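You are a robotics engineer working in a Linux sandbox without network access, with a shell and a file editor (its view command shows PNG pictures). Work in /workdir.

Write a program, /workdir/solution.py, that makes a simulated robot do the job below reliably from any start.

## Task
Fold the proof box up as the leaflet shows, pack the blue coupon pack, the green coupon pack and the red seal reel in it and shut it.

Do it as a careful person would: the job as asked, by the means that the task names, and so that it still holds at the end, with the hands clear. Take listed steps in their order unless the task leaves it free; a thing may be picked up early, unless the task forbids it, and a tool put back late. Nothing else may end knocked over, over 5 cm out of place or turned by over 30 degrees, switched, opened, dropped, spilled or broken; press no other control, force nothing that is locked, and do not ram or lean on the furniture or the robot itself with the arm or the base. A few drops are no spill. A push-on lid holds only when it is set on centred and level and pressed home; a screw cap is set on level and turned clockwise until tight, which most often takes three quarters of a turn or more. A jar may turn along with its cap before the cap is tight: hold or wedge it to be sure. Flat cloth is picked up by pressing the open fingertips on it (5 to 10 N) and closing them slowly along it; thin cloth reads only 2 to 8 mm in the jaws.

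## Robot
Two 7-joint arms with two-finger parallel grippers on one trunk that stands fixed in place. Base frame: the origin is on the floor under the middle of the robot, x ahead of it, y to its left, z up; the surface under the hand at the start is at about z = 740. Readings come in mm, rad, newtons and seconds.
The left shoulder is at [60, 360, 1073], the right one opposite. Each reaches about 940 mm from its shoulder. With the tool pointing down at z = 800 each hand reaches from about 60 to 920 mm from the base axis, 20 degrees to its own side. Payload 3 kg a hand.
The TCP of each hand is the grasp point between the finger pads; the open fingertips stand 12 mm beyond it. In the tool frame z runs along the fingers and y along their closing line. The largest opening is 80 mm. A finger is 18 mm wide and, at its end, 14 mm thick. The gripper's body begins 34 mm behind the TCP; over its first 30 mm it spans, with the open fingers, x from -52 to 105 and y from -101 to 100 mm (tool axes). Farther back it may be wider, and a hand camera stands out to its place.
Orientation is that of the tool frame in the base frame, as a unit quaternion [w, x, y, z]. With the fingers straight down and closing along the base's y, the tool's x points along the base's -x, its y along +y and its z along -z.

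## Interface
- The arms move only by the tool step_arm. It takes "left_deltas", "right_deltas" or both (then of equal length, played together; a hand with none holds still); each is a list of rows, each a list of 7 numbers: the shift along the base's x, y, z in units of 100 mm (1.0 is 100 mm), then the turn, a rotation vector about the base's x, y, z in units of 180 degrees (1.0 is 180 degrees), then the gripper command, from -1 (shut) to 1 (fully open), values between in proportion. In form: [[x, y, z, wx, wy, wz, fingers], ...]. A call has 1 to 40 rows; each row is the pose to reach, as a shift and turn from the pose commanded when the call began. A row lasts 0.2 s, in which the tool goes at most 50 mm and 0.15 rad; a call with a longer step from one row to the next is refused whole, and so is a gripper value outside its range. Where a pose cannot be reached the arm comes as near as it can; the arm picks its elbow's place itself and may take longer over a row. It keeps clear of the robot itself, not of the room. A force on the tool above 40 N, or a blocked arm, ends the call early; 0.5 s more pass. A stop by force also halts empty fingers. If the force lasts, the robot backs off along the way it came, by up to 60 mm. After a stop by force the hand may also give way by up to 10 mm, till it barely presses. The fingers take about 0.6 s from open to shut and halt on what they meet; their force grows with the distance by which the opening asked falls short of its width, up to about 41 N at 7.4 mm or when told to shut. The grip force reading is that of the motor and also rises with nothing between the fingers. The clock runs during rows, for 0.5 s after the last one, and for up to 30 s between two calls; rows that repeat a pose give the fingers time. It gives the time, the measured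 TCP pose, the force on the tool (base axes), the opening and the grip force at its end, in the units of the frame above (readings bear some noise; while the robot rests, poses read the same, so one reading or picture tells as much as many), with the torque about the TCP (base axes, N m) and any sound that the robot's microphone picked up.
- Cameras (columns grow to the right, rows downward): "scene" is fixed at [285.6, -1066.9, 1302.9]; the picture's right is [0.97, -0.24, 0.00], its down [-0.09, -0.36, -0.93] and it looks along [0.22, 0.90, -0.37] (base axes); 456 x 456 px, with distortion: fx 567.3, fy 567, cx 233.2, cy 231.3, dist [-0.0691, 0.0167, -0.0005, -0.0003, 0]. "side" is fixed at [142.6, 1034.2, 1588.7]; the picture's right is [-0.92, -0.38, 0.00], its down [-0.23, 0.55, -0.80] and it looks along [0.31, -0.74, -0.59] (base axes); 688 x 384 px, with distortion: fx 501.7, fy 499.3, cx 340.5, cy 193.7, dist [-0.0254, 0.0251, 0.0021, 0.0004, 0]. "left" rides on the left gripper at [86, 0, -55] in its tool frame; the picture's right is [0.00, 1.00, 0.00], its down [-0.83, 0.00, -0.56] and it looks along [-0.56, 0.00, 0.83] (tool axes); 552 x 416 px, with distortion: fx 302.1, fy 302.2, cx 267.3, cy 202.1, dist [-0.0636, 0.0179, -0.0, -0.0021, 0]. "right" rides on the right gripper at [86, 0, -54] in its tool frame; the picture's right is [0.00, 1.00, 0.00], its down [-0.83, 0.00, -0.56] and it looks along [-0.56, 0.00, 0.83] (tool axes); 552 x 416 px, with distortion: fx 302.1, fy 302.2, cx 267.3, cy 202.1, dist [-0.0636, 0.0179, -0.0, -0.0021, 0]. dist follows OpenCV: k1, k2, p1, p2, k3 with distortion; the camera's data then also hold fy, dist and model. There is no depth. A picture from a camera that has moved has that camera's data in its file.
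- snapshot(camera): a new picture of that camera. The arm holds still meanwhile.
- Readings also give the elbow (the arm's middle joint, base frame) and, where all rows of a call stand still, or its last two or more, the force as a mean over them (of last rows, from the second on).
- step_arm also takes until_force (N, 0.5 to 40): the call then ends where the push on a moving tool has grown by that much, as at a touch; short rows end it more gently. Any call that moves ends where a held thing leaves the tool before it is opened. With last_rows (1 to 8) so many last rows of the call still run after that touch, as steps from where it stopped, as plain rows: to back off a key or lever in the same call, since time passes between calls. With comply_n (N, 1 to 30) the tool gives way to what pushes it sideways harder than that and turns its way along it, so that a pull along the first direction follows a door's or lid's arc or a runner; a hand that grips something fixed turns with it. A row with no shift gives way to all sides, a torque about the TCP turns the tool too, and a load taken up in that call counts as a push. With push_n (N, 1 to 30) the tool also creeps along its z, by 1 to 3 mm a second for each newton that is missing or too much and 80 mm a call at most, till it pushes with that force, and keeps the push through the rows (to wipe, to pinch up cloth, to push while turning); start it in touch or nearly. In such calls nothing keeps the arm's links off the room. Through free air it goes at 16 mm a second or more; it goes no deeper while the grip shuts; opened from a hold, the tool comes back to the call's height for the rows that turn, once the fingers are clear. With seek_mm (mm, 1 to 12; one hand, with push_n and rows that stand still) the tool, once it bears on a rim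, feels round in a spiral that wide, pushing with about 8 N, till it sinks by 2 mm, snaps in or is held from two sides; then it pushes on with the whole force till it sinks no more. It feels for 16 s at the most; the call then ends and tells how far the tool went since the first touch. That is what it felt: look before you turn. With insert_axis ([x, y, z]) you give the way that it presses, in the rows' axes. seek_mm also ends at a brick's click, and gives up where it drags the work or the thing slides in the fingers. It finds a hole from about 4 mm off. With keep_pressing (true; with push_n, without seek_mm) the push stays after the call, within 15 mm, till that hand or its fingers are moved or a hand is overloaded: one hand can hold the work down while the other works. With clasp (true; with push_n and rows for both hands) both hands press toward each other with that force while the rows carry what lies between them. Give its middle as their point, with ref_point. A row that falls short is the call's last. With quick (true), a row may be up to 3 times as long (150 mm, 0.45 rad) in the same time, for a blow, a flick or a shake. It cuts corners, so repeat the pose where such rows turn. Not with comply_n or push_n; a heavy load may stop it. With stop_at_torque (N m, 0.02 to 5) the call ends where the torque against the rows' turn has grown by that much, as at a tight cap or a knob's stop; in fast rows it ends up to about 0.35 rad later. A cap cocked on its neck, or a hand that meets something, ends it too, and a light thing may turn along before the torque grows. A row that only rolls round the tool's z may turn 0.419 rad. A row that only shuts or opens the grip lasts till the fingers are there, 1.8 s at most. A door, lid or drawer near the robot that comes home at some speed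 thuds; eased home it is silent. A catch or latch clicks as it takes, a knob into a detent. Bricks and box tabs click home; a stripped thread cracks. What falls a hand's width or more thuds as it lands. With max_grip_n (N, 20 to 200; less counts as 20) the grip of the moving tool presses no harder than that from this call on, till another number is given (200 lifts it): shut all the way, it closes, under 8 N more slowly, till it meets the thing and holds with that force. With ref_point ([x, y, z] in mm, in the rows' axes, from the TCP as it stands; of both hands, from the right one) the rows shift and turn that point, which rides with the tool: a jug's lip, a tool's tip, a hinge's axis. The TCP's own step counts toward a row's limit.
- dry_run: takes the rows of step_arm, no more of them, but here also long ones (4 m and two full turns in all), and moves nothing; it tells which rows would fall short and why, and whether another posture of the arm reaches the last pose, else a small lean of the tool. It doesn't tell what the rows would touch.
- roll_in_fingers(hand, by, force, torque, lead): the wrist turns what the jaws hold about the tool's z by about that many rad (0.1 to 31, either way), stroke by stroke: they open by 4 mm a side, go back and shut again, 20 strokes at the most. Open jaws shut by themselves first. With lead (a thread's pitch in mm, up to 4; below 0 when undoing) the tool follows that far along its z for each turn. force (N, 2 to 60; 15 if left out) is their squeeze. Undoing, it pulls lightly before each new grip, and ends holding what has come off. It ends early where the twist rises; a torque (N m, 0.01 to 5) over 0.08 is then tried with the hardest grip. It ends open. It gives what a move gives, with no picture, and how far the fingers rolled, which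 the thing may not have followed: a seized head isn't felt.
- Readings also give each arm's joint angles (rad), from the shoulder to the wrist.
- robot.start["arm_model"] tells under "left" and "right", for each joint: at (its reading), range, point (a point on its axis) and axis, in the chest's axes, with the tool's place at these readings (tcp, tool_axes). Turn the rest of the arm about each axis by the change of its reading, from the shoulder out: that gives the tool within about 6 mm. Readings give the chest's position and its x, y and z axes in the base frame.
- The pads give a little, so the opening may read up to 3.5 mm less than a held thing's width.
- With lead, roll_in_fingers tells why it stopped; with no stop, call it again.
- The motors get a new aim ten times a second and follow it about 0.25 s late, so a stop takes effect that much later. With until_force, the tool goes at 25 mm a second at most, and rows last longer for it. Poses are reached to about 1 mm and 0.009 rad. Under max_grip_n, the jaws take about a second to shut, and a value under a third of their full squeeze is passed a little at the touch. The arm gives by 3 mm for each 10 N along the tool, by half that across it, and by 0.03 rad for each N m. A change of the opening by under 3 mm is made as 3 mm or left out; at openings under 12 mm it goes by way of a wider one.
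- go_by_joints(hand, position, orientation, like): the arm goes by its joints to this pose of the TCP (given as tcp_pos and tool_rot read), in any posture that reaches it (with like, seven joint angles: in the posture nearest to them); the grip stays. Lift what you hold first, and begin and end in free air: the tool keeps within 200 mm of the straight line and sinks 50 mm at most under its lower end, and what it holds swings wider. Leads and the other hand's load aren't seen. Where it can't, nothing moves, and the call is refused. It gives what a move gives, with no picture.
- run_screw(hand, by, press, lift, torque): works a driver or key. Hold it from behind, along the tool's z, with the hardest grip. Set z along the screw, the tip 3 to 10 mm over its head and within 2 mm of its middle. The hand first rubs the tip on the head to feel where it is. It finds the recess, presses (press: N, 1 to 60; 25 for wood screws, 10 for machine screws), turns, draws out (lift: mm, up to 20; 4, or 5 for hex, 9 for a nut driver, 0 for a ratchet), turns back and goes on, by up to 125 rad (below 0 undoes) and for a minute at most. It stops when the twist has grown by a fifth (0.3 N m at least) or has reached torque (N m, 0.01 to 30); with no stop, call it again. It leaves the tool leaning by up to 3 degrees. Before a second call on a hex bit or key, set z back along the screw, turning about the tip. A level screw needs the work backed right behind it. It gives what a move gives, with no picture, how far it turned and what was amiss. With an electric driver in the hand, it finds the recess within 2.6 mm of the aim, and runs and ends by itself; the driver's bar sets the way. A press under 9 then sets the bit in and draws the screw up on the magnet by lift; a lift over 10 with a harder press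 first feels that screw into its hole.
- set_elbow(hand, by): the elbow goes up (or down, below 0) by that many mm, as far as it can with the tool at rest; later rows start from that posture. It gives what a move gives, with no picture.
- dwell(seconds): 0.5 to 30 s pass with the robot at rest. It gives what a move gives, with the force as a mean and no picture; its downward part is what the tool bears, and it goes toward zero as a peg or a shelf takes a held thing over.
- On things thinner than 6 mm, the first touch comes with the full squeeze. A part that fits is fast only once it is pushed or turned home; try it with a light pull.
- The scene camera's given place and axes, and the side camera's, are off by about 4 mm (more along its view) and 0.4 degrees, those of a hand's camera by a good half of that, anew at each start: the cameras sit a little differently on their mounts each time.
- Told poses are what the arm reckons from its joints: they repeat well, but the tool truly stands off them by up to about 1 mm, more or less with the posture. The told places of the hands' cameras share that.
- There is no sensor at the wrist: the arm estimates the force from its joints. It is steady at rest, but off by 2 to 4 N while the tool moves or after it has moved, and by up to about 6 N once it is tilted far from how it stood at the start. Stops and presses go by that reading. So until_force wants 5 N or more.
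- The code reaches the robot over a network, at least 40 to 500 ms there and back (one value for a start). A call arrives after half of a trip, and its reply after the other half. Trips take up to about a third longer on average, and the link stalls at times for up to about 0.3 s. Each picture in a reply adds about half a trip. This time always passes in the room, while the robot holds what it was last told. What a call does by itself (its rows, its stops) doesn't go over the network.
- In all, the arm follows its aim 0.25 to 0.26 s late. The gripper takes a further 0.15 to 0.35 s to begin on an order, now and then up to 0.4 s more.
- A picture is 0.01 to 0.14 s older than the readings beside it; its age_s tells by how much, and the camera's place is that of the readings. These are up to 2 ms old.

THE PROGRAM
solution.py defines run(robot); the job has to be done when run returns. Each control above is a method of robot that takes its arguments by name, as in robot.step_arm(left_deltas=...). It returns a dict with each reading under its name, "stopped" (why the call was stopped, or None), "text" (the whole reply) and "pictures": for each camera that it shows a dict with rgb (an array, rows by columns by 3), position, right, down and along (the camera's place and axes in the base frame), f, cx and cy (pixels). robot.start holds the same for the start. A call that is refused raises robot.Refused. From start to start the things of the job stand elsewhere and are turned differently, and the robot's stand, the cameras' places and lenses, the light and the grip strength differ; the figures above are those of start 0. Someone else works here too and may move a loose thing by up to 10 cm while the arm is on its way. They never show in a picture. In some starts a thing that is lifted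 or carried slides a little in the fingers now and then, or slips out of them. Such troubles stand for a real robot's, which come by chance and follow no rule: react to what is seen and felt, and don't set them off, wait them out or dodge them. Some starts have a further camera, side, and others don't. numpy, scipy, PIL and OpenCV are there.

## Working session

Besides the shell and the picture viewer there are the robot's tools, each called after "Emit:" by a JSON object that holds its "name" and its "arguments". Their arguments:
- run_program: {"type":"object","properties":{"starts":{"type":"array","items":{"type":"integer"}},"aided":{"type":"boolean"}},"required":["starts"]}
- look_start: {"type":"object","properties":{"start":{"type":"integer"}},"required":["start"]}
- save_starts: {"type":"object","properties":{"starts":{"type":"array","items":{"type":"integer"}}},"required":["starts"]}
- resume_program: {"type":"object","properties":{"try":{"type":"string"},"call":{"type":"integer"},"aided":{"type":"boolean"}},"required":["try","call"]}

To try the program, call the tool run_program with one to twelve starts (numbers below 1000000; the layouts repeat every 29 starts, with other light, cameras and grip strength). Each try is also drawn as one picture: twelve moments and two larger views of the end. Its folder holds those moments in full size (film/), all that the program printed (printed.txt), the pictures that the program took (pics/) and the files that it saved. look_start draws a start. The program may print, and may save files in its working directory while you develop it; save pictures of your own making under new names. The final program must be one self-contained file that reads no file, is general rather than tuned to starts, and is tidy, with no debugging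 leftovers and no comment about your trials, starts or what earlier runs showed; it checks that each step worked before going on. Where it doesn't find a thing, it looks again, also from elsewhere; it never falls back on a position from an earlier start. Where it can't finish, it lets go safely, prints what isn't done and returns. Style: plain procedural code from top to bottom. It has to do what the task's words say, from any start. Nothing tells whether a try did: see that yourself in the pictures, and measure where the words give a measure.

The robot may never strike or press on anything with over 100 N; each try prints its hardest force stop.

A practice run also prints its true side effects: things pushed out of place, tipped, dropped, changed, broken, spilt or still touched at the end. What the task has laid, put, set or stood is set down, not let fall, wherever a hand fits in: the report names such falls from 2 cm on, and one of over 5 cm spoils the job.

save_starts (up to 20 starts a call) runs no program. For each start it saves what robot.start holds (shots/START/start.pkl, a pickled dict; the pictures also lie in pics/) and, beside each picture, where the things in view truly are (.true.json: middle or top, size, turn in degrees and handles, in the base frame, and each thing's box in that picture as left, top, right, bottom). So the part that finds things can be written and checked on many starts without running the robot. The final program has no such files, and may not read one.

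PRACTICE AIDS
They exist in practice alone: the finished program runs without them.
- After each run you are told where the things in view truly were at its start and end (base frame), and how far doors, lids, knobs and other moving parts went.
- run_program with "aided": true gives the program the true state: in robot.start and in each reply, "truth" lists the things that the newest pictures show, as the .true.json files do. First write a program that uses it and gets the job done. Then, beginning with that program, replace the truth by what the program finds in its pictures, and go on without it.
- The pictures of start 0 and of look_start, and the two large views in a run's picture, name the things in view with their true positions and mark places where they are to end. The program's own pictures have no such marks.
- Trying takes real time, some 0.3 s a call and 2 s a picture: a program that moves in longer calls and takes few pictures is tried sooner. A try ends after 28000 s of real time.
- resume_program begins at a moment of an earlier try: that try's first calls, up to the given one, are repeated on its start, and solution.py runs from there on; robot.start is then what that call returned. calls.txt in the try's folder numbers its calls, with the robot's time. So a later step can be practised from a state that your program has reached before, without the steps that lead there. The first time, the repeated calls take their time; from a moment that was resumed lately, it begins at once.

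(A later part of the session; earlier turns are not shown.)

```bash
cd /workdir; cat src/p3_steps.py
```

```text
# ---------------------------------------------------------------- looking

def look_with_both(left_pose, right_pose):
    move({LEFT: [left_pose] * 2, RIGHT: [right_pose] * 2})
    straighten_arms()
    return [look(LEFT), look(RIGHT)]


def survey():
    """Pictures of the whole table from high up, each time from slightly different places."""
    lift_hands(240)
    ahead, aside = ((0, 0), (40, 50), (-30, 25))[S.surveys % 3]
    S.surveys += 1
    views = []
    for x, y, height, lean in ((400, 360, 430, 5), (440, 150, 430, 5), (400, 230, 450, 28)):
        views += look_with_both(*[viewpoint((x + ahead, side * (y + aside), height), 180, lean) for side in (1, -1)])
    return views


def find_box_anew(near=None):
    views = survey()
    box = search_box(views, S.angles, near)
    if box is None and near is not None:
        box = search_box(views, S.angles)
    if box is None:
        raise Trouble("the box was not found")
    S.box = fit_box(views, box, S.angles)[0]
    return views


def lift_hands(height=130):
    """Takes both hands straight up, clear of the box."""
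    if min(tip(hand)[2] for hand in (LEFT, RIGHT)) < height - 10:
        move({hand: [shifted(hand, UP * max(0, height - tip(hand)[2]))] for hand in (LEFT, RIGHT)})


def overlook():
    lift_hands()
    x, y = np.clip(from_box((-55, 85, 0))[:2], (340, -180), (530, 180))
    return look_with_both(viewpoint((x, y + 130, 310), 180, 15), viewpoint((x, y - 130, 310), 180, 15))


def may_change(*names, angles=range(0, 106, 7)):
    """Notes the creases that the next look at the box has to measure afresh."""
    S.unsure = [[{name: angle} for angle in angles] for name in names]


def locate():
    """Looks at the box and updates its pose and its creases."""
    for again in (False, True):
        if again:
            find_box_anew(S.box)
        views = overlook()
        changed = {name for choices in S.unsure for name in choices[0]}
        for choices in S.unsure:
            S.angles.update(likeliest(views, choices))
        loose = [name for name in PANELS if (S.angles[name] or name in changed) and name not in S.fixed]
        box, angles, share = fit_box(views, S.box, S.angles, loose)
        if share > 0.7:
            S.box, S.angles, S.unsure = box, angles, []
            return views
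    raise Trouble("the box does not look as it should")


def calibrate_cameras():
    """Finds how the cameras sit on the hands, from views of the flat blank from several sides."""
    views = overlook()
    for height in (270, 150):
        views += look_with_both(viewpoint(from_box((0, 350, height)), 90, 0), viewpoint(from_box((0, -200, height)), 270, 0))
    box, _, share = fit_box(views, S.box, S.angles, calibrate=True)
    if share < 0.85:
        raise Trouble("the views of the blank do not agree")
    S.box, S.calibrated = box, True
    locate()


def find_item_anew(name):
    place = search_item(survey(), name)
    if place is None:
        raise Trouble(f"the {name} was not found")
    S.places[name] = place


def sight_item(view, name):
    """The item's middle and the direction of its length, from a view from straight above; or None."""
    span = np.arange(-130, 130, 1.0)
    points = grid(span + S.places[name][0], span + S.places[name][1], ITEM_HEIGHT)
    colour = np.nan_to_num(from_above([view], points, lambda v: colour_of(v, name)))
    patch = cv2.morphologyEx(np.uint8(colour > 0.5), cv2.MORPH_CLOSE, np.ones((5, 5), np.uint8))
    patch = cv2.morphologyEx(patch, cv2.MORPH_OPEN, np.ones((7, 7), np.uint8))
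    contours = cv2.findContours(patch, cv2.RETR_EXTERNAL, cv2.CHAIN_APPROX_NONE)[0]
    contours = [contour for contour in contours if 700 < cv2.contourArea(cv2.convexHull(contour)) < 4000]
    if not contours:
        return None
    (j, i), (along, across), angle = cv2.minAreaRect(max(contours, key=cv2.contourArea))
    return points[0, 0, :2] + (i, j), 90 - angle - (90 if along > across else 0)


# ---------------------------------------------------------------- handling the items

def stand_by(hand):
    """Takes a hand out of the other one's way."""
    go(hand, on_table((430, 440 if hand == LEFT else -440, 250), tool(180), 80))


def sight_closely(hand, name):
    """Looks at the item from above until the camera is right over it. Gives the direction of its length."""
    for _ in range(3):
        heading = 0 if np.linalg.norm(from_shoulder(hand, S.places[name])) > 540 else 180
        go(hand, *[viewpoint((*S.places[name], 210), heading, 34)] * 2)
        found = sight_item(look(hand), name)
        if found is None:
            break
        off = np.linalg.norm(found[0] - S.places[name])
        S.places[name] = found[0]
        if off < 12:
            return found[1]
    S.lost.add(name)
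    raise Trouble(f"the {name} is not where it was")


def pick(name):
    """Grips the item and gives the hand that holds it."""
    if name in S.lost:
        find_item_anew(name)
        S.lost.remove(name)
    hand, item = LEFT if S.places[name][1] > 0 else RIGHT, ITEMS[name]
    lift_hands()
    stand_by(other(hand))
    length_along = sight_closely(hand, name)
    least = 65 if hand == LEFT else 115
    heading = 180 if "reel" in name else (length_along - least) % 180 + least
    x, y = from_shoulder(hand, S.places[name])
    axes = tool(heading, np.degrees(np.arctan2(-y, -x)), np.clip((np.hypot(x, y) - 770) / 3.5, 0, 25))
    on_card = np.all(abs(to_box((*S.places[name], 0))[:2] - (0, 105)) < (100, 200))
    width, low = item.width + (9 if on_card else 22), 6 + CARD * on_card + 30 * abs(axes[2, 1])

    def over(height, width):
        return on_table((*S.places[name], height), axes, width)

    go(hand, over(110, 80), over(low + 55, 80), over(low + 55, 80))
    found = sight_item(look(hand), name)
    if found is None or np.linalg.norm(found[0] - S.places[name]) > 20:
        raise Trouble(f"the {name} has moved")
    go(hand, over(low + 40, width), over(low + 30, width), over(low + 22, width))
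    if touch(hand, over(low, width), push=12, step=5):
        raise Trouble(f"the fingers did not get round the {name}")
    go(hand, *[over(low, 0)] * 4, max_grip_n=30)
    if abs(opening(hand) - item.width + 1) > 4:
        raise Trouble(f"the {name} is not in the fingers")
    S.held = (hand, name, axes)
    return hand


def set_down(place, axes, floor, carry):
    """Carries the held item with its underside `carry` above the table and sets it down."""
    hand, name, _ = S.held
    go(hand, shifted(hand, UP * (carry + 6 - tip(hand)[2])), step=25)
    go(hand, *[on_table((*place, carry + 6), axes, 0)] * 2, step=30)
    if opening(hand) < ITEMS[name].width - 6:
        raise Trouble(f"the {name} slipped out")
    go(hand, on_table((*place, min(carry + 6, floor + 58)), axes, 0), step=15)
    touch(hand, on_table((*place, floor + 2), axes, 0), step=4)
    S.places[name], S.held = np.array(place), None
    grip(hand, ITEMS[name].width + 7, max_grip_n=200)
    go(hand, shifted(hand, UP * 110), step=25)


def box_height():
    return max((PRISMS[name] @ rotation.T + shift)[:, 2].max() for name, (rotation, shift) in fold_up(S.box, S.angles).items())


def pack(name):
    """Sets an item on its seat in the tray and notes how far off it has come to lie."""
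    S.off_seat.pop(name, None)
    locate()
    hand = pick(name)
    over_lid = to_box((*S.places[name], 0))[1] > 90
    set_down(from_box((*ITEMS[name].seat, 0))[:2], tool(180 + S.box[2]), CARD, box_height() + 18 if over_lid else 68)
    length_along = sight_closely(hand, name)
    askew = 0 if "reel" in name else abs((length_along - S.box[2] + 90) % 180 - 90)
    S.off_seat[name] = max(*abs(to_box((*S.places[name], 0))[:2] - ITEMS[name].seat) / (1, 1.5), askew / 1.5)
    locate()


# ---------------------------------------------------------------- laying the blank out

WORK_Y = -114


def work_pose():
    """Where the blank is to lie: square to the robot, with room for the hands on both long sides."""
    beyond = S.clutter[:, (YS > WORK_Y - 130) & (YS < WORK_Y + 340)].any(1) & (XS > S.edge + 150)
    farthest = XS[beyond].min(initial=900) - 200
    return np.array([max(min(max(500, S.edge + 160), farthest, 570), S.edge + 110, 400), WORK_Y, 0])


def room_around_work():
    """Each cell's distance from all that the blank and the hands will pass over."""
    way = [footprint(S.box + (S.goal - S.box) * t, 145, -195, 340) for t in np.linspace(0, 1, 9)]
    return np.min(way + [footprint(S.goal, 165, -235, 365)], axis=0)


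def in_the_way(name):
    return room_around_work().flat[distance_from(S.places[name]).argmin()] < ITEMS[name].radius


def park(name):
    """Sets an item aside at the nearest free place."""
    radius, place = ITEMS[name].radius, S.places[name]
    free = cv2.distanceTransform(np.uint8(~S.clutter), cv2.DIST_L2, 5) * CELL > radius + 25
    free &= (room_around_work() > radius + 20) & (YS * place[1] > 0) & (abs(YS) < 560)
    free &= ((XS > max(S.edge + radius + 15, 300)) & (XS < 760))[:, None]
    for neighbour in ITEMS.keys() - {name}:
        free &= distance_from(S.places[neighbour]) > ITEMS[neighbour].radius + 62
    if not free.any():
        raise Trouble(f"there is no free place for the {name}")
    i, j = np.unravel_index(np.where(free, distance_from(place), np.inf).argmin(), free.shape)
    hand = pick(name)
    set_down((XS[i], YS[j]), tool(heading_of(hand, S.aim[hand][1])), 0, 30)


def lies_well(slack=1.0):
    return np.all(abs(S.box - S.goal) < np.array([7, 15, 3]) * slack)


def slide_box():
    """Slides the box to its place with a fingertip of each hand pressed lightly on it."""
    spots = np.array([(x, y, CARD) for y in range(-150, 291, 20) for x in (0, -50, 50)], float)
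    if box_height() > 15:
        spots = spots[(spots[:, 0] == 0) & (spots[:, 1] > 25)]
    spots = spots[from_box(spots)[:, 0] > max(S.edge + 30, 300)]
    rights, lefts = (spots[np.linalg.norm(from_shoulder(hand, from_box(spots)), axis=1) < 760] for hand in (RIGHT, LEFT))
    pairs = [(abs(b[1] - a[1] - 360) + abs(a[1] + b[1] - 140) / 4 + abs(a[0]) + abs(b[0]), tuple(a), tuple(b))
             for a in rights for b in lefts if from_box(b)[1] - from_box(a)[1] > 130 and b[1] - a[1] > 255]
    if not pairs:
        raise Trouble("the box is out of reach")
    spots = dict(zip((RIGHT, LEFT), min(pairs)[1:]))

    def over(hand, box, height):
        return on_table(from_box((*spots[hand][:2], height), box), tool(180), 0)

    move({hand: [over(hand, S.box, 130), over(hand, S.box, 16)] for hand in spots})
    move({hand: [over(hand, S.box, 7)] for hand in spots}, step=4)
    for hand in spots:
        if not touch(hand, over(hand, S.box, -3)):
            raise Trouble("the box was not felt")
    way = [S.box + (S.goal - S.box) * t for t in np.linspace(0, 1.1, 7)]
    move({hand: [over(hand, box, tip(hand)[2]) for box in way[:1] * 3 + way] for hand in spots}, step=4, push_n=9)
    S.box = S.goal.copy()
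    move({hand: [shifted(hand, UP * 17)] for hand in spots}, step=6)
    for hand in spots:
        resync(hand)
    locate()


# ---------------------------------------------------------------- folding

def hold(hand, x, y, heading, lean_to, lean, width=80, top=CARD):
    """Pins the box to the table with the fingertips."""
    axes = tool(heading, lean_to, lean)
    at = (9 * np.round(toward(heading) @ toward(lean_to)), 0, 12)
    go(hand, on_box((x, y, top + 77), axes, width, at), on_box((x, y, top + 11), axes, width, at))
    go(hand, on_box((x, y, top + 4), axes, width, at), step=4)
    if not touch(hand, on_box((x, y, top - 6), axes, width, at)):
        raise Trouble("the box was not felt")
    press(hand)


def pry(hand, holder, hinge, out, length, heading, raised=0, push=10, width=46, gap=7):
    """Gets a finger under the edge of a panel that lies flat on the table.

    One finger pushes against the edge and lifts it by friction; the hand then rolls and turns so
    that the other finger takes over lower down. Gives a function for that finger's poses:
    out from the hinge, up, how far the hand has come square again (0 to 1), and its lean.
    """
    normal, along = toward(out), toward(out + 90)
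    upright = tool(heading, out, 0.5)
    half, lift, spring = width / 2 + 14, 7.5, push / 1.8
    first = (-9 * np.sign(toward(heading) @ normal), half * np.sign(upright[:, 1] @ along), 12)
    second = (first[0], -first[1], 12)
    skew, drop = np.degrees(2.5 / half), lift - 1.2

    def pose(finger, radius, height, yaw, roll, lean=0):
        axes = turn(along, lean) @ turn(normal, np.degrees(roll / (2 * half))) @ turn(UP, yaw) @ upright
        point = (*hinge, 0) + normal * radius + UP * height + along * (half if finger is first else -half)
        return on_box(point, axes, width, finger)

    def lifting(radius, height, roll=-1):
        return pose(first, radius, height, skew, roll)

    def under(outward, height, square, lean):
        rest = 1 - square
        return pose(second, outward + (slack - spring) * rest, floor + height, -skew * rest, drop * rest, lean)

    go(hand, lifting(length + gap, 45), lifting(length + gap, 12))
    go(hand, lifting(length + gap, 4), step=4)
    on_the_table = touch(hand, lifting(length + gap, -5))
    floor = tip(hand, first)[2] + 0.4
    if not on_the_table and raised < 12:
        go(hand, lifting(length + gap, 14), lifting(length - 18, 14), lifting(length - 18, 7), step=8)
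        touch(hand, lifting(length - 18, -1))
        floor = tip(hand, first)[2] + 0.4 - CARD
        go(hand, lifting(length - 18, 12), lifting(length + gap, 12), lifting(length + gap, 4), step=8)
    go(hand, lifting(length + gap - 1, floor))
    idle = force(hand)
    press(holder)
    if raised >= 12:
        floor, slack = max(floor, 0), spring - 4
        return under
    radius = length - 3
    for tries_left in (3, 2, 1, 0):
        go(hand, lifting(radius, floor), step=2)
        missing = push - (force(hand) - idle) @ turn(UP, S.box[2]) @ normal
        if missing < 1.5 or not tries_left:
            break
        radius -= min(3.5, missing / 1.8)
    if missing > push - 2:
        raise Trouble("the panel's edge was not felt")
    slack = radius + spring - length
    for height in (2, 4.5, lift):
        radius = slack + np.sqrt((length - spring) ** 2 - (0.85 * height) ** 2)
        go(hand, lifting(radius, floor + height, height - 1.2), step=2)
    go(hand, pose(first, radius, floor + lift, skew / 2, drop), pose(first, radius, floor + lift, 0, drop))
    go(hand, pose(second, radius, floor + 1.2, -skew / 2, drop), pose(second, radius, floor + 1.2, -skew, drop))
    return under


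def raising(under, length, angle, lean=0):
    """The pose of a finger that bears a pried panel at this angle."""
    cos, sin = cos_sin(angle)
    square = np.clip((angle - 25) / 45, 0, 1)
    overlap = 5.3 + 4.2 * square
    back_cos, back_sin = cos_sin(max(angle, 90 - lean))
    return under(length * cos + 1.5 * sin - overlap * back_cos,
                 length * sin - overlap * back_sin + 1.5 * max(0, -cos), square, lean)


def fold(name, hand, holder, hinge, length, heading, most, lean=28, seconds=6):
    """Folds a panel up and on to the angle `most`, from which it springs back to stand."""
    may_change(name)
    raised = S.angles[name]
    under = pry(hand, holder, hinge, PANELS[name][2], length, heading, raised)
    for angle in np.degrees(6.5 / length) + np.array([4, 9, 15, 22]):
        if angle > raised - 10:
            go(hand, raising(under, length, angle), step=3)
    angles = [40, 48, 56, 64, 72, 81, 90, *np.linspace(100, most, 9)]
    way = [raising(under, length, angle, np.interp(angle, [32, 64, 90, 130], [0, 0.65, 0.85, 1]) * lean) for angle in angles]
    go(hand, *[pose for angle, pose in zip(angles, way) if angle > raised - 10], step=8)
    wait(seconds)
    go(hand, *way[-2:5:-1], under(length * 0.6, length * 0.8, 1, 20), under(length * 0.6 + 15, 80, 1, 20), step=12)
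    let_up(holder)


def fold_lengthwise(name, x, y, length, most, seconds):
    """Folds a side or a wing; the hands stand one behind the other and lean apart."""
    sign = 1 if name.startswith("far") else -1
    far = LEFT if from_box((0, y, 0))[1] > 0 else RIGHT
    hand, holder = (far, other(far)) if sign > 0 else (other(far), far)
    out = 90 - 90 * sign
    aside = {LEFT: 130, RIGHT: -130}
    ready = {hand: (sign * (x + length + 5), 60, tool(180, out, 12)), holder: (-sign * 50, 80, tool(180, out + 180, 20))}
    move({h: [on_box((at, y + aside[h], 130), axes, 60), on_box((at, y + aside[h] / 2, 80), axes, 60), on_box((at, y, z), axes, 60)]
          for h, (at, z, axes) in ready.items()})
    hold(holder, -sign * 40, y, 180, out + 180, 20)
    fold(name, hand, holder, (sign * x, y), length, 180, most, seconds=seconds)
    move({h: [shifted(h, UP * (85 - tip(h)[2])), shifted(h, (0, aside[h], 130 - tip(h)[2]))] for h in aside})
    locate()


SIDES = ("near side", "far side")
WINGS = ("near wing", "far wing")


def fold_side(name):
    fold_lengthwise(name, 91.5, 0, 48, 154, 10)


def fold_wing(name):
    fold_lengthwise(name, 87, 228, 40, 158, 6)


def turn_ear_in(sign_x, sign_y):
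    """Pushes an ear in with the shut fingers, then squeezes it against its side so that it stays."""
    most = 152 if sign_y > 0 else 143

    def pose(inward, onward, width, height=32):
        lean = np.clip(-inward / 2, 0, 15) if sign_x < 0 else 0
        return on_box((sign_x * (91.5 - inward), sign_y * (83 + onward), height), tool(270, 0, lean), width)

    def face(angle, radius):
        cos, sin = cos_sin(angle)
        return radius * sin - 1.5 * cos, radius * cos + 1.5 * sin + 9

    go(RIGHT, pose(-38, 42, 0, 90), pose(-38, 42, 0, 54))
    go(RIGHT, pose(-38, 42, 0), step=12)
    way = [pose(-27, 42, 0)] + [pose(face(angle, 34)[0] - 14, face(angle, 34)[1], 0) for angle in range(0, 91, 15)]
    go(RIGHT, *way, pose(10, 11.5, 0))
    grip(RIGHT, 70)
    way = []
    for angle, radius, gap in ((100, 43, 25), (110, 41, 18), (120, 39, 12), (128, 38, 8), (136, 38, 5),
                               (143, 38, 3), (min(149, most), 38, 2), (most, 38, 1.5)):
        inward, onward = face(angle, radius)
        middle, width = (inward - gap) / 2, inward + gap
        way.append(pose(middle, onward, width))
    go(RIGHT, *way, way[-1], way[-1])
    wait(3)
    go(RIGHT, *[pose(middle, onward, width + 12)] * 2,
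       *[pose(middle + 20 * t, onward, width + 12 + (68 - width) * t) for t in (0.25, 0.5, 0.75, 1, 1, 1)])
    go(RIGHT, shifted(RIGHT, UP * 58))


EARS = {"near back ear": (-1, 1), "far back ear": (1, 1), "far front ear": (1, -1), "near front ear": (-1, -1)}


def ears_out():
    return [name for name in EARS if S.angles[name] < 50]


def fold_ears():
    move({LEFT: [on_box((0, 285, 130), tool(90, 90, 20), 80)], RIGHT: [on_box((-60, -30, 130), tool(270), 0)]})
    hold(LEFT, 0, 280, 90, 90, 20)
    may_change(*ears_out(), angles=(0, 15, 40, 90))
    S.fixed.update(EARS)
    for name in ears_out():
        turn_ear_in(*EARS[name])
        S.angles[name] = 90
    let_up(LEFT)
    locate()


FRONT = ("front wall", "wall top", "inner wall")


def raise_front():
    """Lifts the front wall and what hangs on it off the table."""
    move({LEFT: [on_box((0, 100, 130), tool(180), 0)], RIGHT: [on_box((0, -210, 130), tool(270), 80)]})
    hold(LEFT, 0, 30, 180, 90, 8, width=0)
    may_change("front wall")
    under = pry(RIGHT, LEFT, (0, -86.5), 270, 103.8, 270, push=8, width=80)
    for angle in (5.5, 8, 12, 17):
        go(RIGHT, raising(under, 103.8, angle), step=3)
    go(RIGHT, *[raising(under, 103.8 - angle / 15, angle) for angle in range(24, 61, 6)], step=8)
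    go(RIGHT, shifted(RIGHT, (0, -64, 5)), step=10)
    let_up(LEFT)
    locate()


def roll_front():
    """Stands the front wall up, turns its top over the ears and latches the inner wall's tabs."""
    move({LEFT: [on_box((0, 215, 130), tool(90, 90, 20), 80)], RIGHT: [on_box((0, -220, 130), tool(180), 0)]})
    hold(LEFT, 0, 200, 90, 90, 20)
    may_change(*FRONT)

    def pose(y, height, width, lean=0):
        return on_box((0, y, height), tool(180, 270, lean), width, (0, width / 2, 12))

    def face(angle, radius):
        cos, sin = cos_sin(angle)
        cos_half, sin_half = cos_sin(angle / 2)
        return -86.5 + 6.8 * sin_half + radius * sin - 1.5 * cos, 49.5 + 6.8 * cos_half + radius * cos + 1.5 * sin

    go(RIGHT, pose(-220, 110, 0, 15), pose(-220, 25, 0, 15))
    go(RIGHT, pose(-215, 10, 0, 15), step=8)
    way = []
    for angle in range(10, 91, 8):
        cos, sin = cos_sin(angle)
        way.append(pose(-100.5 - 100 * cos - 1.5 * sin, max(10, 100 * sin - 13), 0, 15 * min(1, (90 - angle) / 30)))
    go(RIGHT, *way)
    way = [face(angle, 32 + angle / 8) for angle in range(10, 91, 10)]
    go(RIGHT, *[pose(y - 14, height, 0) for y, height in way])
    go(RIGHT, *[pose(*face(90, 31), width) for width in (15, 30, 45, 56, 56, 56, 56)])
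    way = []
    for angle, gap, radius in ((100, 16, 32), (110, 12, 33), (120, 8, 34), (130, 5, 35),
                               (140, 3, 37), (148, 2, 39), (154, 2, 41), (158, 2, 42)):
        y, height = face(angle, radius)
        way.append(pose(y, height, y + 88 + gap))
    for _ in range(8):
        if not go(RIGHT, *way, until_force=16, step=4):
            break
        passed = sum(position[2] > measured(RIGHT)[0][2] for position, _, _ in way)
        way = way[max(0, passed - 1):]
        go(RIGHT, shifted(RIGHT, UP * 3))
    go(RIGHT, pose(-57, 12, 33), pose(-57, 8.5, 33), pose(-57, 8.5, 33), step=2)
    go(RIGHT, *[pose(width - 90, 8.5, width) for width in (28, 28, 23, 23, 18, 18, 13, 13)])
    for y in (-83.5, -85, -86.5):
        go(RIGHT, on_box((0, y, 8.5), tool(180), 13))
        grip(RIGHT, 0)
        if opening(RIGHT) < 11:  # the tabs are over their slots: the palm presses them home
            grip(RIGHT, 12.5)
            touch(RIGHT, shifted(RIGHT, -UP * 14), push=25)
        if latched():
            break
    go(RIGHT, on_box((0, -83.5, 9), tool(180), 13))
    grip(RIGHT, 80)
    rise(RIGHT, 75)
    let_up(LEFT)
    S.angles.update(dict.fromkeys(FRONT, 90))
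    if latched():
        S.angles.update(dict.fromkeys(SIDES, 89.5))
        S.fixed.update(FRONT + SIDES)
        may_change()
    locate()


def latched():
    """Each of the inner wall's two tabs clicks as it takes."""
    return S.clicks >= 2


LID_STATES = [{"back wall": wall, "lid": lid} for wall, lid in
              ((2, 4), (12, 6), (25, 12), (40, 25), (10, 45), (50, 45), (65, 55), (85, 35), (85, 60), (90, 75), (90, 90))]


def hold_tray():
    height = max(130, box_height() + 30)
    move({LEFT: [on_box((0, 340, height), tool(90), 46)], RIGHT: [on_box((0, -115, height), tool(270, 270, 40), 80)]})
    hold(RIGHT, 0, -85, 270, 270, 40, top=51)
    S.unsure = [LID_STATES]


def bearing(under, length, angle, overlap):
    """The pose of the finger that bears the lid at this angle, `overlap` in from the lid's end."""
    wall_cos, wall_sin = cos_sin(np.interp(angle, [0, 30, 90, 130, 180], [0, 18, 64, 88, 90]))
    cos, sin = cos_sin(angle)
    lean = np.interp(angle, [2, 8, 14, 20, 90, 130, 150, 180], [0, 10, 30, 45, 45, 30, 15, 8])
    back_cos, back_sin = cos_sin(max(angle, 90 - lean))
    return under(48 * wall_cos + length * cos + 1.5 * sin - overlap * back_cos,
                 1 + 48 * wall_sin + length * sin - 1.5 * cos - overlap * back_sin,
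                 np.clip((angle - 18) / 12, 0, 1), lean)


def start_lid(length, gap):
    """Gets the fingers under the lid's end and raises it a little. Gives a function for their poses."""
    def under(outward, height, _square, lean):
        return on_box((0, 86.5 + outward, height), tool(90, 90, lean), 46, (-9, 0, 12))

    wall, lid = np.radians([S.angles["back wall"], S.angles["lid"]])
    if 48 * np.sin(wall) + length * np.sin(wall + lid) > 18 or wall + lid > 1:
        go(LEFT, under(length + 80, 80, 1, 25), under(length + 80, 22, 1, 25))
        go(LEFT, under(length + 70, 11, 1, 25), under(length + 43, 11, 1, 25), step=8)
        go(LEFT, *[bearing(under, length, angle, 18) for angle in (14, 17, 20, 25, 30)], step=10)
    else:
        under = pry(LEFT, RIGHT, (0, 86.5), 90, 48 + length, 90, push=6.5, gap=gap)
        for angle in (4, 7, 10):
            go(LEFT, bearing(under, length, angle, 5.5), step=5)
        go(LEFT, *[bearing(under, length, angle, 5.5) for angle in (12, 14, 17, 20)],
           bearing(under, length, 25, 12), bearing(under, length, 30, 18), step=10)
    return lambda angle, overlap: bearing(under, length, angle, overlap)


def lid_lies_back():
    return abs(S.angles["back wall"]) + abs(S.angles["lid"]) < 20


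def lay_lid_back():
    """Presses the lid down on the table again, so that its wings and flap can be folded there."""
    go(LEFT, on_box((0, 360, 275), tool(90), 80), on_box((0, 110, 275), tool(90), 80))
    way = [cos_sin(angle) * np.array(190 + angle / 3) + (86.5, 3) for angle in range(85, 9, -15)]
    go(LEFT, *[on_box((0, y, height), tool(90), 80) for y, height in way], on_box((0, 275, 12), tool(90), 80), step=25)
    touch(LEFT, on_box((0, 275, -3), tool(90), 80), push=10)
    wait(4)
    rise(LEFT, 60)
    let_up(RIGHT, -6)
    S.angles.update(LID_STATES[0])
    locate()


def fold_back_wall():
    """Stands the back wall up by swinging the lid."""
    hold_tray()
    if not S.wall_folded:
        bear = start_lid(202, 7)
        way = [bear(angle, 22) for angle in range(40, 121, 10)]
        go(LEFT, *way, step=25)
        S.wall_folded = likeliest([look(RIGHT)], LID_STATES)["back wall"] > 45
        go(LEFT, *way[::-1], on_box((0, 360, 130), tool(90, 90, 30), 46), step=30)
    lay_lid_back()


def fold_flap():
    """The flap is left a little open, so that it springs against the front wall and keeps the lid shut."""
    move({LEFT: [on_box((0, 355, 130), tool(90), 46)], RIGHT: [on_box((0, 170, 130), tool(270, 270, 15), 80)]})
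    hold(RIGHT, 0, 200, 270, 270, 15)
    fold("flap", LEFT, RIGHT, (0, 297.7), 38.8, 90, 120, lean=22)
    locate()


def shut():
    hold_tray()
    bear = start_lid(164, 28)

    def swing(*angles, **options):
        go(LEFT, *[bear(angle, np.interp(angle, [60, 135], [18, 105])) for angle in angles], **options)

    def before_flap(y, height):
        return on_box((0, y, height), tool(270, 270, 40), 80, (-9, 0, 12))

    swing(*range(40, 131, 10), step=25)
    let_up(RIGHT, -6)
    go(RIGHT, before_flap(-125, 72))
    swing(140, 150, 158, 164, step=6)
    go(RIGHT, before_flap(-100, 68), before_flap(-74, 68), step=4)
    swing(173, step=2)
    go(RIGHT, before_flap(-125, 72))
    swing(180, step=2, until_force=20)
    touch(LEFT, shifted(LEFT, -UP * 12), push=20)
    wait(10)
    let_up(LEFT)
    S.angles.update(LID_STATES[-1], flap=90)
    S.fixed.update(("flap", *WINGS))
    locate()


def is_shut():
    return S.angles["back wall"] + S.angles["lid"] > 173
```

```bash
cd /workdir; cat src/p4_run.py; cat src/dbg.py; cat src/t2.py; cat src/t3.py
```

```text
# ---------------------------------------------------------------- the job

def let_go():
    """After a trouble: puts back what a hand still holds, and draws the fingers out and up."""
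    for hand in (LEFT, RIGHT):
        resync(hand)
    if S.held:
        hand, name, axes = S.held
        S.lost.add(name)
        if opening(hand) > ITEMS[name].width - 6:
            with suppress(Trouble):
                set_down(S.places[name], axes, 0, max(tip(hand)[2], 30))
        if S.held and opening(hand) > ITEMS[name].width - 6:
            with suppress(Trouble):
                touch(hand, shifted(hand, UP * (4 - tip(hand)[2])), step=4)
        S.held = None
    for hand in (LEFT, RIGHT):
        with suppress(Trouble):
            grip(hand, min(80, opening(hand) + 10), max_grip_n=200)
            if tip(hand)[2] < 200:
                position, axes, width = S.aim[hand]
                go(hand, (position - 45 * axes[:, 2], axes, width), step=10)
        resync(hand)
    with suppress(Trouble):
        lift_hands(240)


def persist(done, step, *arguments, tries=4, squarely=True):
    """Repeats a step until it is seen to be done; tells whether it is."""
    for _ in range(tries):
        try:
            if S.troubled:
                locate()
                S.troubled = False
            if done():
                return True
            if squarely and not lies_well(1.5):
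                for _ in range(3):
                    if not lies_well():
                        slide_box()
            step(*arguments)
        except Trouble as trouble:
            print(f"{' '.join((step.__name__, *arguments)).replace('_', ' ')}: {trouble}")
            let_go()
            S.troubled = True
    with suppress(Trouble):
        if S.troubled:
            locate()
            S.troubled = False
    return not S.troubled and done()


def begin(robot):
    S.robot, S.reply, S.mirror = robot, robot.start, np.ones(3)
    S.aim = {hand: (*measured(hand), min(80, opening(hand))) for hand in (LEFT, RIGHT)}
    S.mount, S.grey = {LEFT: np.zeros(6), RIGHT: np.zeros(6)}, {}
    S.box, S.angles, S.fixed, S.unsure = np.zeros(3), dict.fromkeys(PANELS, 0.0), set(), []
    S.places, S.lost, S.off_seat, S.held = {}, set(), {}, None
    S.clicks, S.surveys = 0, 0
    S.troubled = S.calibrated = S.wall_folded = False


def take_stock():
    """Finds the blank, the items, the table's edge and what else stands about."""
    views = find_box_anew()
    if abs(S.box[2]) > 90:
        set_mirror(-S.mirror[1])
        views = find_box_anew()
    S.box = fit_box(views, S.box, S.angles, calibrate=True)[0]
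    S.places = {name: search_item(views, name) for name in ITEMS}
    for name in ITEMS:
        if S.places[name] is None:
            find_item_anew(name)
    S.edge = table_edge(views)
    S.clutter = clutter(views)
    S.goal = work_pose()
    locate()


def do_the_job():
    """Gives what could not be done, or None."""
    for tries_left in (2, 1, 0):
        try:
            take_stock()
            break
        except Trouble as trouble:
            if not tries_left:
                return f"{trouble}; nothing is folded or packed"
    for name in ITEMS:
        persist(lambda: not in_the_way(name), park, name, squarely=False)
    persist(lies_well, slide_box, tries=5, squarely=False)
    persist(lambda: S.calibrated, calibrate_cameras, tries=2)

    for name in SIDES:
        if not persist(lambda: S.angles[name] > 80, fold_side, name):
            return f"the {name} is not up; the box is not folded, packed or shut"
    if not persist(lambda: not ears_out(), fold_ears):
        return "the ears are not in; the box is not folded, packed or shut"
    if not persist(lambda: S.angles["front wall"] > 9, raise_front):
        return "the front wall is not up; the box is not folded, packed or shut"
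    if not persist(latched, roll_front, tries=3) and S.angles["front wall"] < 84:
        return "the front wall is not latched; the box is not folded, packed or shut"
    persist(lambda: S.wall_folded and lid_lies_back(), fold_back_wall, tries=3)
    for name in WINGS:
        if not persist(lambda: S.angles[name] > 82, fold_wing, name):
            return f"the lid's {name} is not folded; the box is not packed or shut"
    if not persist(lambda: S.angles["flap"] > 55, fold_flap, squarely=False):
        return "the lid's flap is not folded; the box is not packed or shut"

    for name in ITEMS:
        persist(lambda: S.off_seat.get(name, np.inf) < 5, pack, name, squarely=False)
        if S.off_seat.get(name, np.inf) > 20:
            return f"the {name} is not in the box; the box is not shut"
    if not persist(is_shut, shut, tries=3, squarely=False):
        return "the lid is not shut"
    return None if latched() else "the front wall's tabs were not heard to latch"


def run(robot):
    begin(robot)
    left_undone = do_the_job()
    with suppress(Trouble):
        lift_hands(200)
    print(f"Not done: {left_undone}." if left_undone else "The box is folded, packed and shut.")

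# ---------------------------------------------------------------- DEBUG (not part of the final file)
import pickle, traceback, sys
np.set_printoptions(suppress=True, precision=1, linewidth=150)
D = SimpleNamespace(T={}, n=0, log=[], seen=set(), calls=0, elbows=False)
def _caller():
    names=[f.name for f in traceback.extract_stack() if f.filename==__file__ and not f.name.startswith('_') and f.name not in('run','move','go','touch','step_arm','snapshot','dwell','<module>','<lambda>','<listcomp>','<dictcomp>','attempt','call','look','look_with_both','overlook')]
    return '/'.join(names[-3:])
def elbow_swing(hand):
    shoulder = np.array(S.robot.start["arm_model"][arm(hand)]["point"][0]) + S.reply["chest position"]
    reach = np.cross(np.array(S.reply[arm(hand) + "_tcp_pos"]) - shoulder, UP)
    return abs((S.reply[arm(hand) + "_elbow"] - shoulder) @ reach) / np.linalg.norm(reach)
class _Proxy:
    def __init__(s, robot): s.r=robot; s.start=dict(robot.start); s.start.setdefault('arm_model',{'left':{'point':[[60,360,0]]},'right':{'point':[[60,-360,0]]}}); s.Refused=robot.Refused; s._note(robot.start)
    def _note(s, r):
        if r.get('truth'):
            D.seen=set()
            for t in r['truth']:
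                n=t['name'].replace('proof box ',''); D.T[n]=t; D.seen.add(n)
    def __getattr__(s, name):
        def call(**kw):
            r=getattr(s.r,name)(**kw); s._note(r); D.calls+=1
            if name=='snapshot':
                D.n+=1
                pic={k:v for k,v in r['pictures'][kw['camera']].items() if k!='rgb'}
                D.log.append(dict(call=D.calls,cam=kw['camera'],pic=pic,truth=r.get('truth'),who=_caller(),mirror=S.mirror[1],box=np.array(S.box),angles=dict(getattr(S,'angles',{})),
                                  reply={k:v for k,v in S.reply.items() if k not in('pictures','truth','text','arm_model')}))
                pickle.dump(D.log,open('log.pkl','wb'))
            elif name=='step_arm':
                extra=[l for l in r['text'].split('\n') if not l.startswith(('time','left_','right_','chest','stopped','left joints','right joints','stops so far','truth'))]
                bad='out of reach' in r['text'] or (r['stopped'] and 'as much' not in r['stopped'])
                if bad or any('thud' in l or 'click' in l for l in extra):
                    print(f"  #{D.calls} [{r['time']:.0f}] {_caller()}", (r['stopped'] or '')[:100], *[l[:160] for l in extra], *[(h[0],np.array(r[h+'_tcp_pos']).round().tolist(),r[h+'_force']) for h in ('left','right') if h+'_deltas' in kw])
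            if name=='go_by_joints': print(f'  #{D.calls} go_by_joints',kw['hand'],r['stopped'] or '')
            if D.elbows and name!='snapshot' and name!='dry_run' and 'left_elbow' in r:
                S.reply=r
                for h in (LEFT,RIGHT):
                    e=elbow_swing(h)
                    if abs(e-D.sw.get(h,0))>70: print(f'  #{D.calls} {_caller()} {name} {h} elbow swing {e:.0f}',r[arm(h)+'_joint angles']); D.sw[h]=e
            return r
        return call
_PIV={'right side':(91.5,0),'left side':(-91.5,0),'front wall':(0,-86.5),'back wall':(0,86.5)}
def _truebox():
    T={n:D.T[n] for n in D.seen}; m=S.mirror[1]
    P=[(0,0)] if 'proof box' in T else []; Q=[T['proof box']['centre'][:2]] if P else []
    for n in _PIV:
        if n in T: P.append(_PIV[n]); Q.append(T[n]['pivot'][:2])
    if 'lid' in T and abs(T.get('back wall',{'now':9})['now'])<3: P.append((0,134.5)); Q.append(T['lid']['pivot'][:2])
    if 'lid flap' in T and abs(T['lid flap']['pivot'][2]-741.5)<8: P.append((0,297.7)); Q.append(T['lid flap']['pivot'][:2])
    if len(P)<3: return None
    P=np.array(P,float)@[1,1j]; Q=np.array(Q,float)@[1,1j]
    e=np.sum((Q-Q.mean())*np.conj(P-P.mean())); e/=abs(e); o=Q.mean()-e*P.mean(); yaw=np.degrees(np.angle(e))
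    if m<0: yaw=(180-yaw+180)%360-180
    return np.array([o.real,o.imag*m,yaw])
def _state():
    return ' '.join((''.join(x[0] for x in k.split()) if k!='lid' else k)+'=%d'%round(t['now']) for k,t in sorted(D.T.items()) if 'now' in t and k in D.seen and abs(t['now'])>0.6)
_begin=begin
def begin(robot):
    P=_Proxy(robot)
    if 'left_tcp_pos' not in P.start: P.start.update({k:v for k,v in robot.dwell(seconds=0.5).items() if k!='pictures'}); D.calls+=1
    _begin(P)
_locate=locate
def locate():
    try: v=_locate()
    finally:
        t=_truebox(); ab=lambda k:(''.join(x[0] for x in k.split()) if k not in('lid','flap') else k)
        tr={k:x for k,x in (y.split('=') for y in _state().split())}; new=' '.join(f'{k}={x}' for k,x in tr.items() if abs(int(x)-int(D.tr.get(k,0)))>1); D.tr.update(tr)
        print(f'#{D.calls} {_caller().replace("/locate","").replace("do_the_job/","").replace("persist/","")}:',S.box,'err',(S.box-t) if t is not None else '','|',' '.join('%s=%d'%(ab(k),round(a)) for k,a in S.angles.items() if a and k not in S.fixed),'| TRUE',new)
        D.states[D.calls]=pickle.loads(pickle.dumps({k:v for k,v in vars(S).items() if k not in('robot','reply')})); pickle.dump(D.states,open('states.pkl','wb'))
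    return v
D.states={}; D.sw={}; D.tr={}
_sight_closely=sight_closely
def sight_closely(hand,name):
    r=_sight_closely(hand,name); t=D.T.get(name)
    print(f'  #{D.calls} sight {name[:4]}',S.places[name],round(r),'err',(S.places[name]-np.array(t['centre'][:2])*S.mirror[:2],round(t['centre'][2]),round((r-t['yaw']*S.mirror[1]+90)%180-90) if 'yaw' in t else '') if t else '')
    return r
_let_go=let_go
def let_go():
    e=sys.exc_info()[1]
    print('  TROUBLE',D.calls,[(f.name,f.lineno) for f in traceback.extract_tb(e.__traceback__)][1:] if e else ''); S.robot.r.snapshot(camera='scene'); D.calls+=1
    D.troubles+=1
    if D.troubles>D.max_troubles: raise SystemExit
    _let_go()
D.troubles=0; D.max_troubles=3
_take_stock=take_stock
def take_stock():
    _take_stock(); print('stock: goal',S.goal,'edge',S.edge,{k[:4]:v.round().tolist() for k,v in S.places.items()})
def _resume(robot,run,call,**more):
    global take_stock,in_the_way
    D.calls=call; begin(robot); st=pickle.load(open(f'/workdir/runs/{run}/states.pkl','rb'))[call]; vars(S).update(st); vars(S).update(more)
    take_stock=lambda:None
    if S.calibrated: in_the_way=lambda n:False
def _peek(h,tag=''):
    look(h); print('  peek',D.calls,tag,_truebox(),_state(),'tilt',D.T.get('proof box',{}).get('tilt'),force(LEFT),force(RIGHT))
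def _fine(h,tag=''):
    look(h); T=D.T; print('  fine',D.calls,tag,' '.join('%s=%.1f'%(''.join(x[0] for x in k.split()),t['now']) for k,t in sorted(T.items()) if 'now' in t and k in D.seen and abs(t['now'])>3),'| tip',tip(other(h)),'w',opening(other(h)),force(other(h)),'clicks',S.clicks)
def _job():
    try: print('RESULT',do_the_job()); lift_hands(200)
    except SystemExit: print('ABORTED')
def run(robot):
    begin(robot); _job()
def run(robot):
    begin(robot); take_stock(); D.max_troubles=5
    for name in ITEMS:
        persist(lambda: not in_the_way(name), park, name, squarely=False)
    persist(lies_well, slide_box, tries=5, squarely=False)
```

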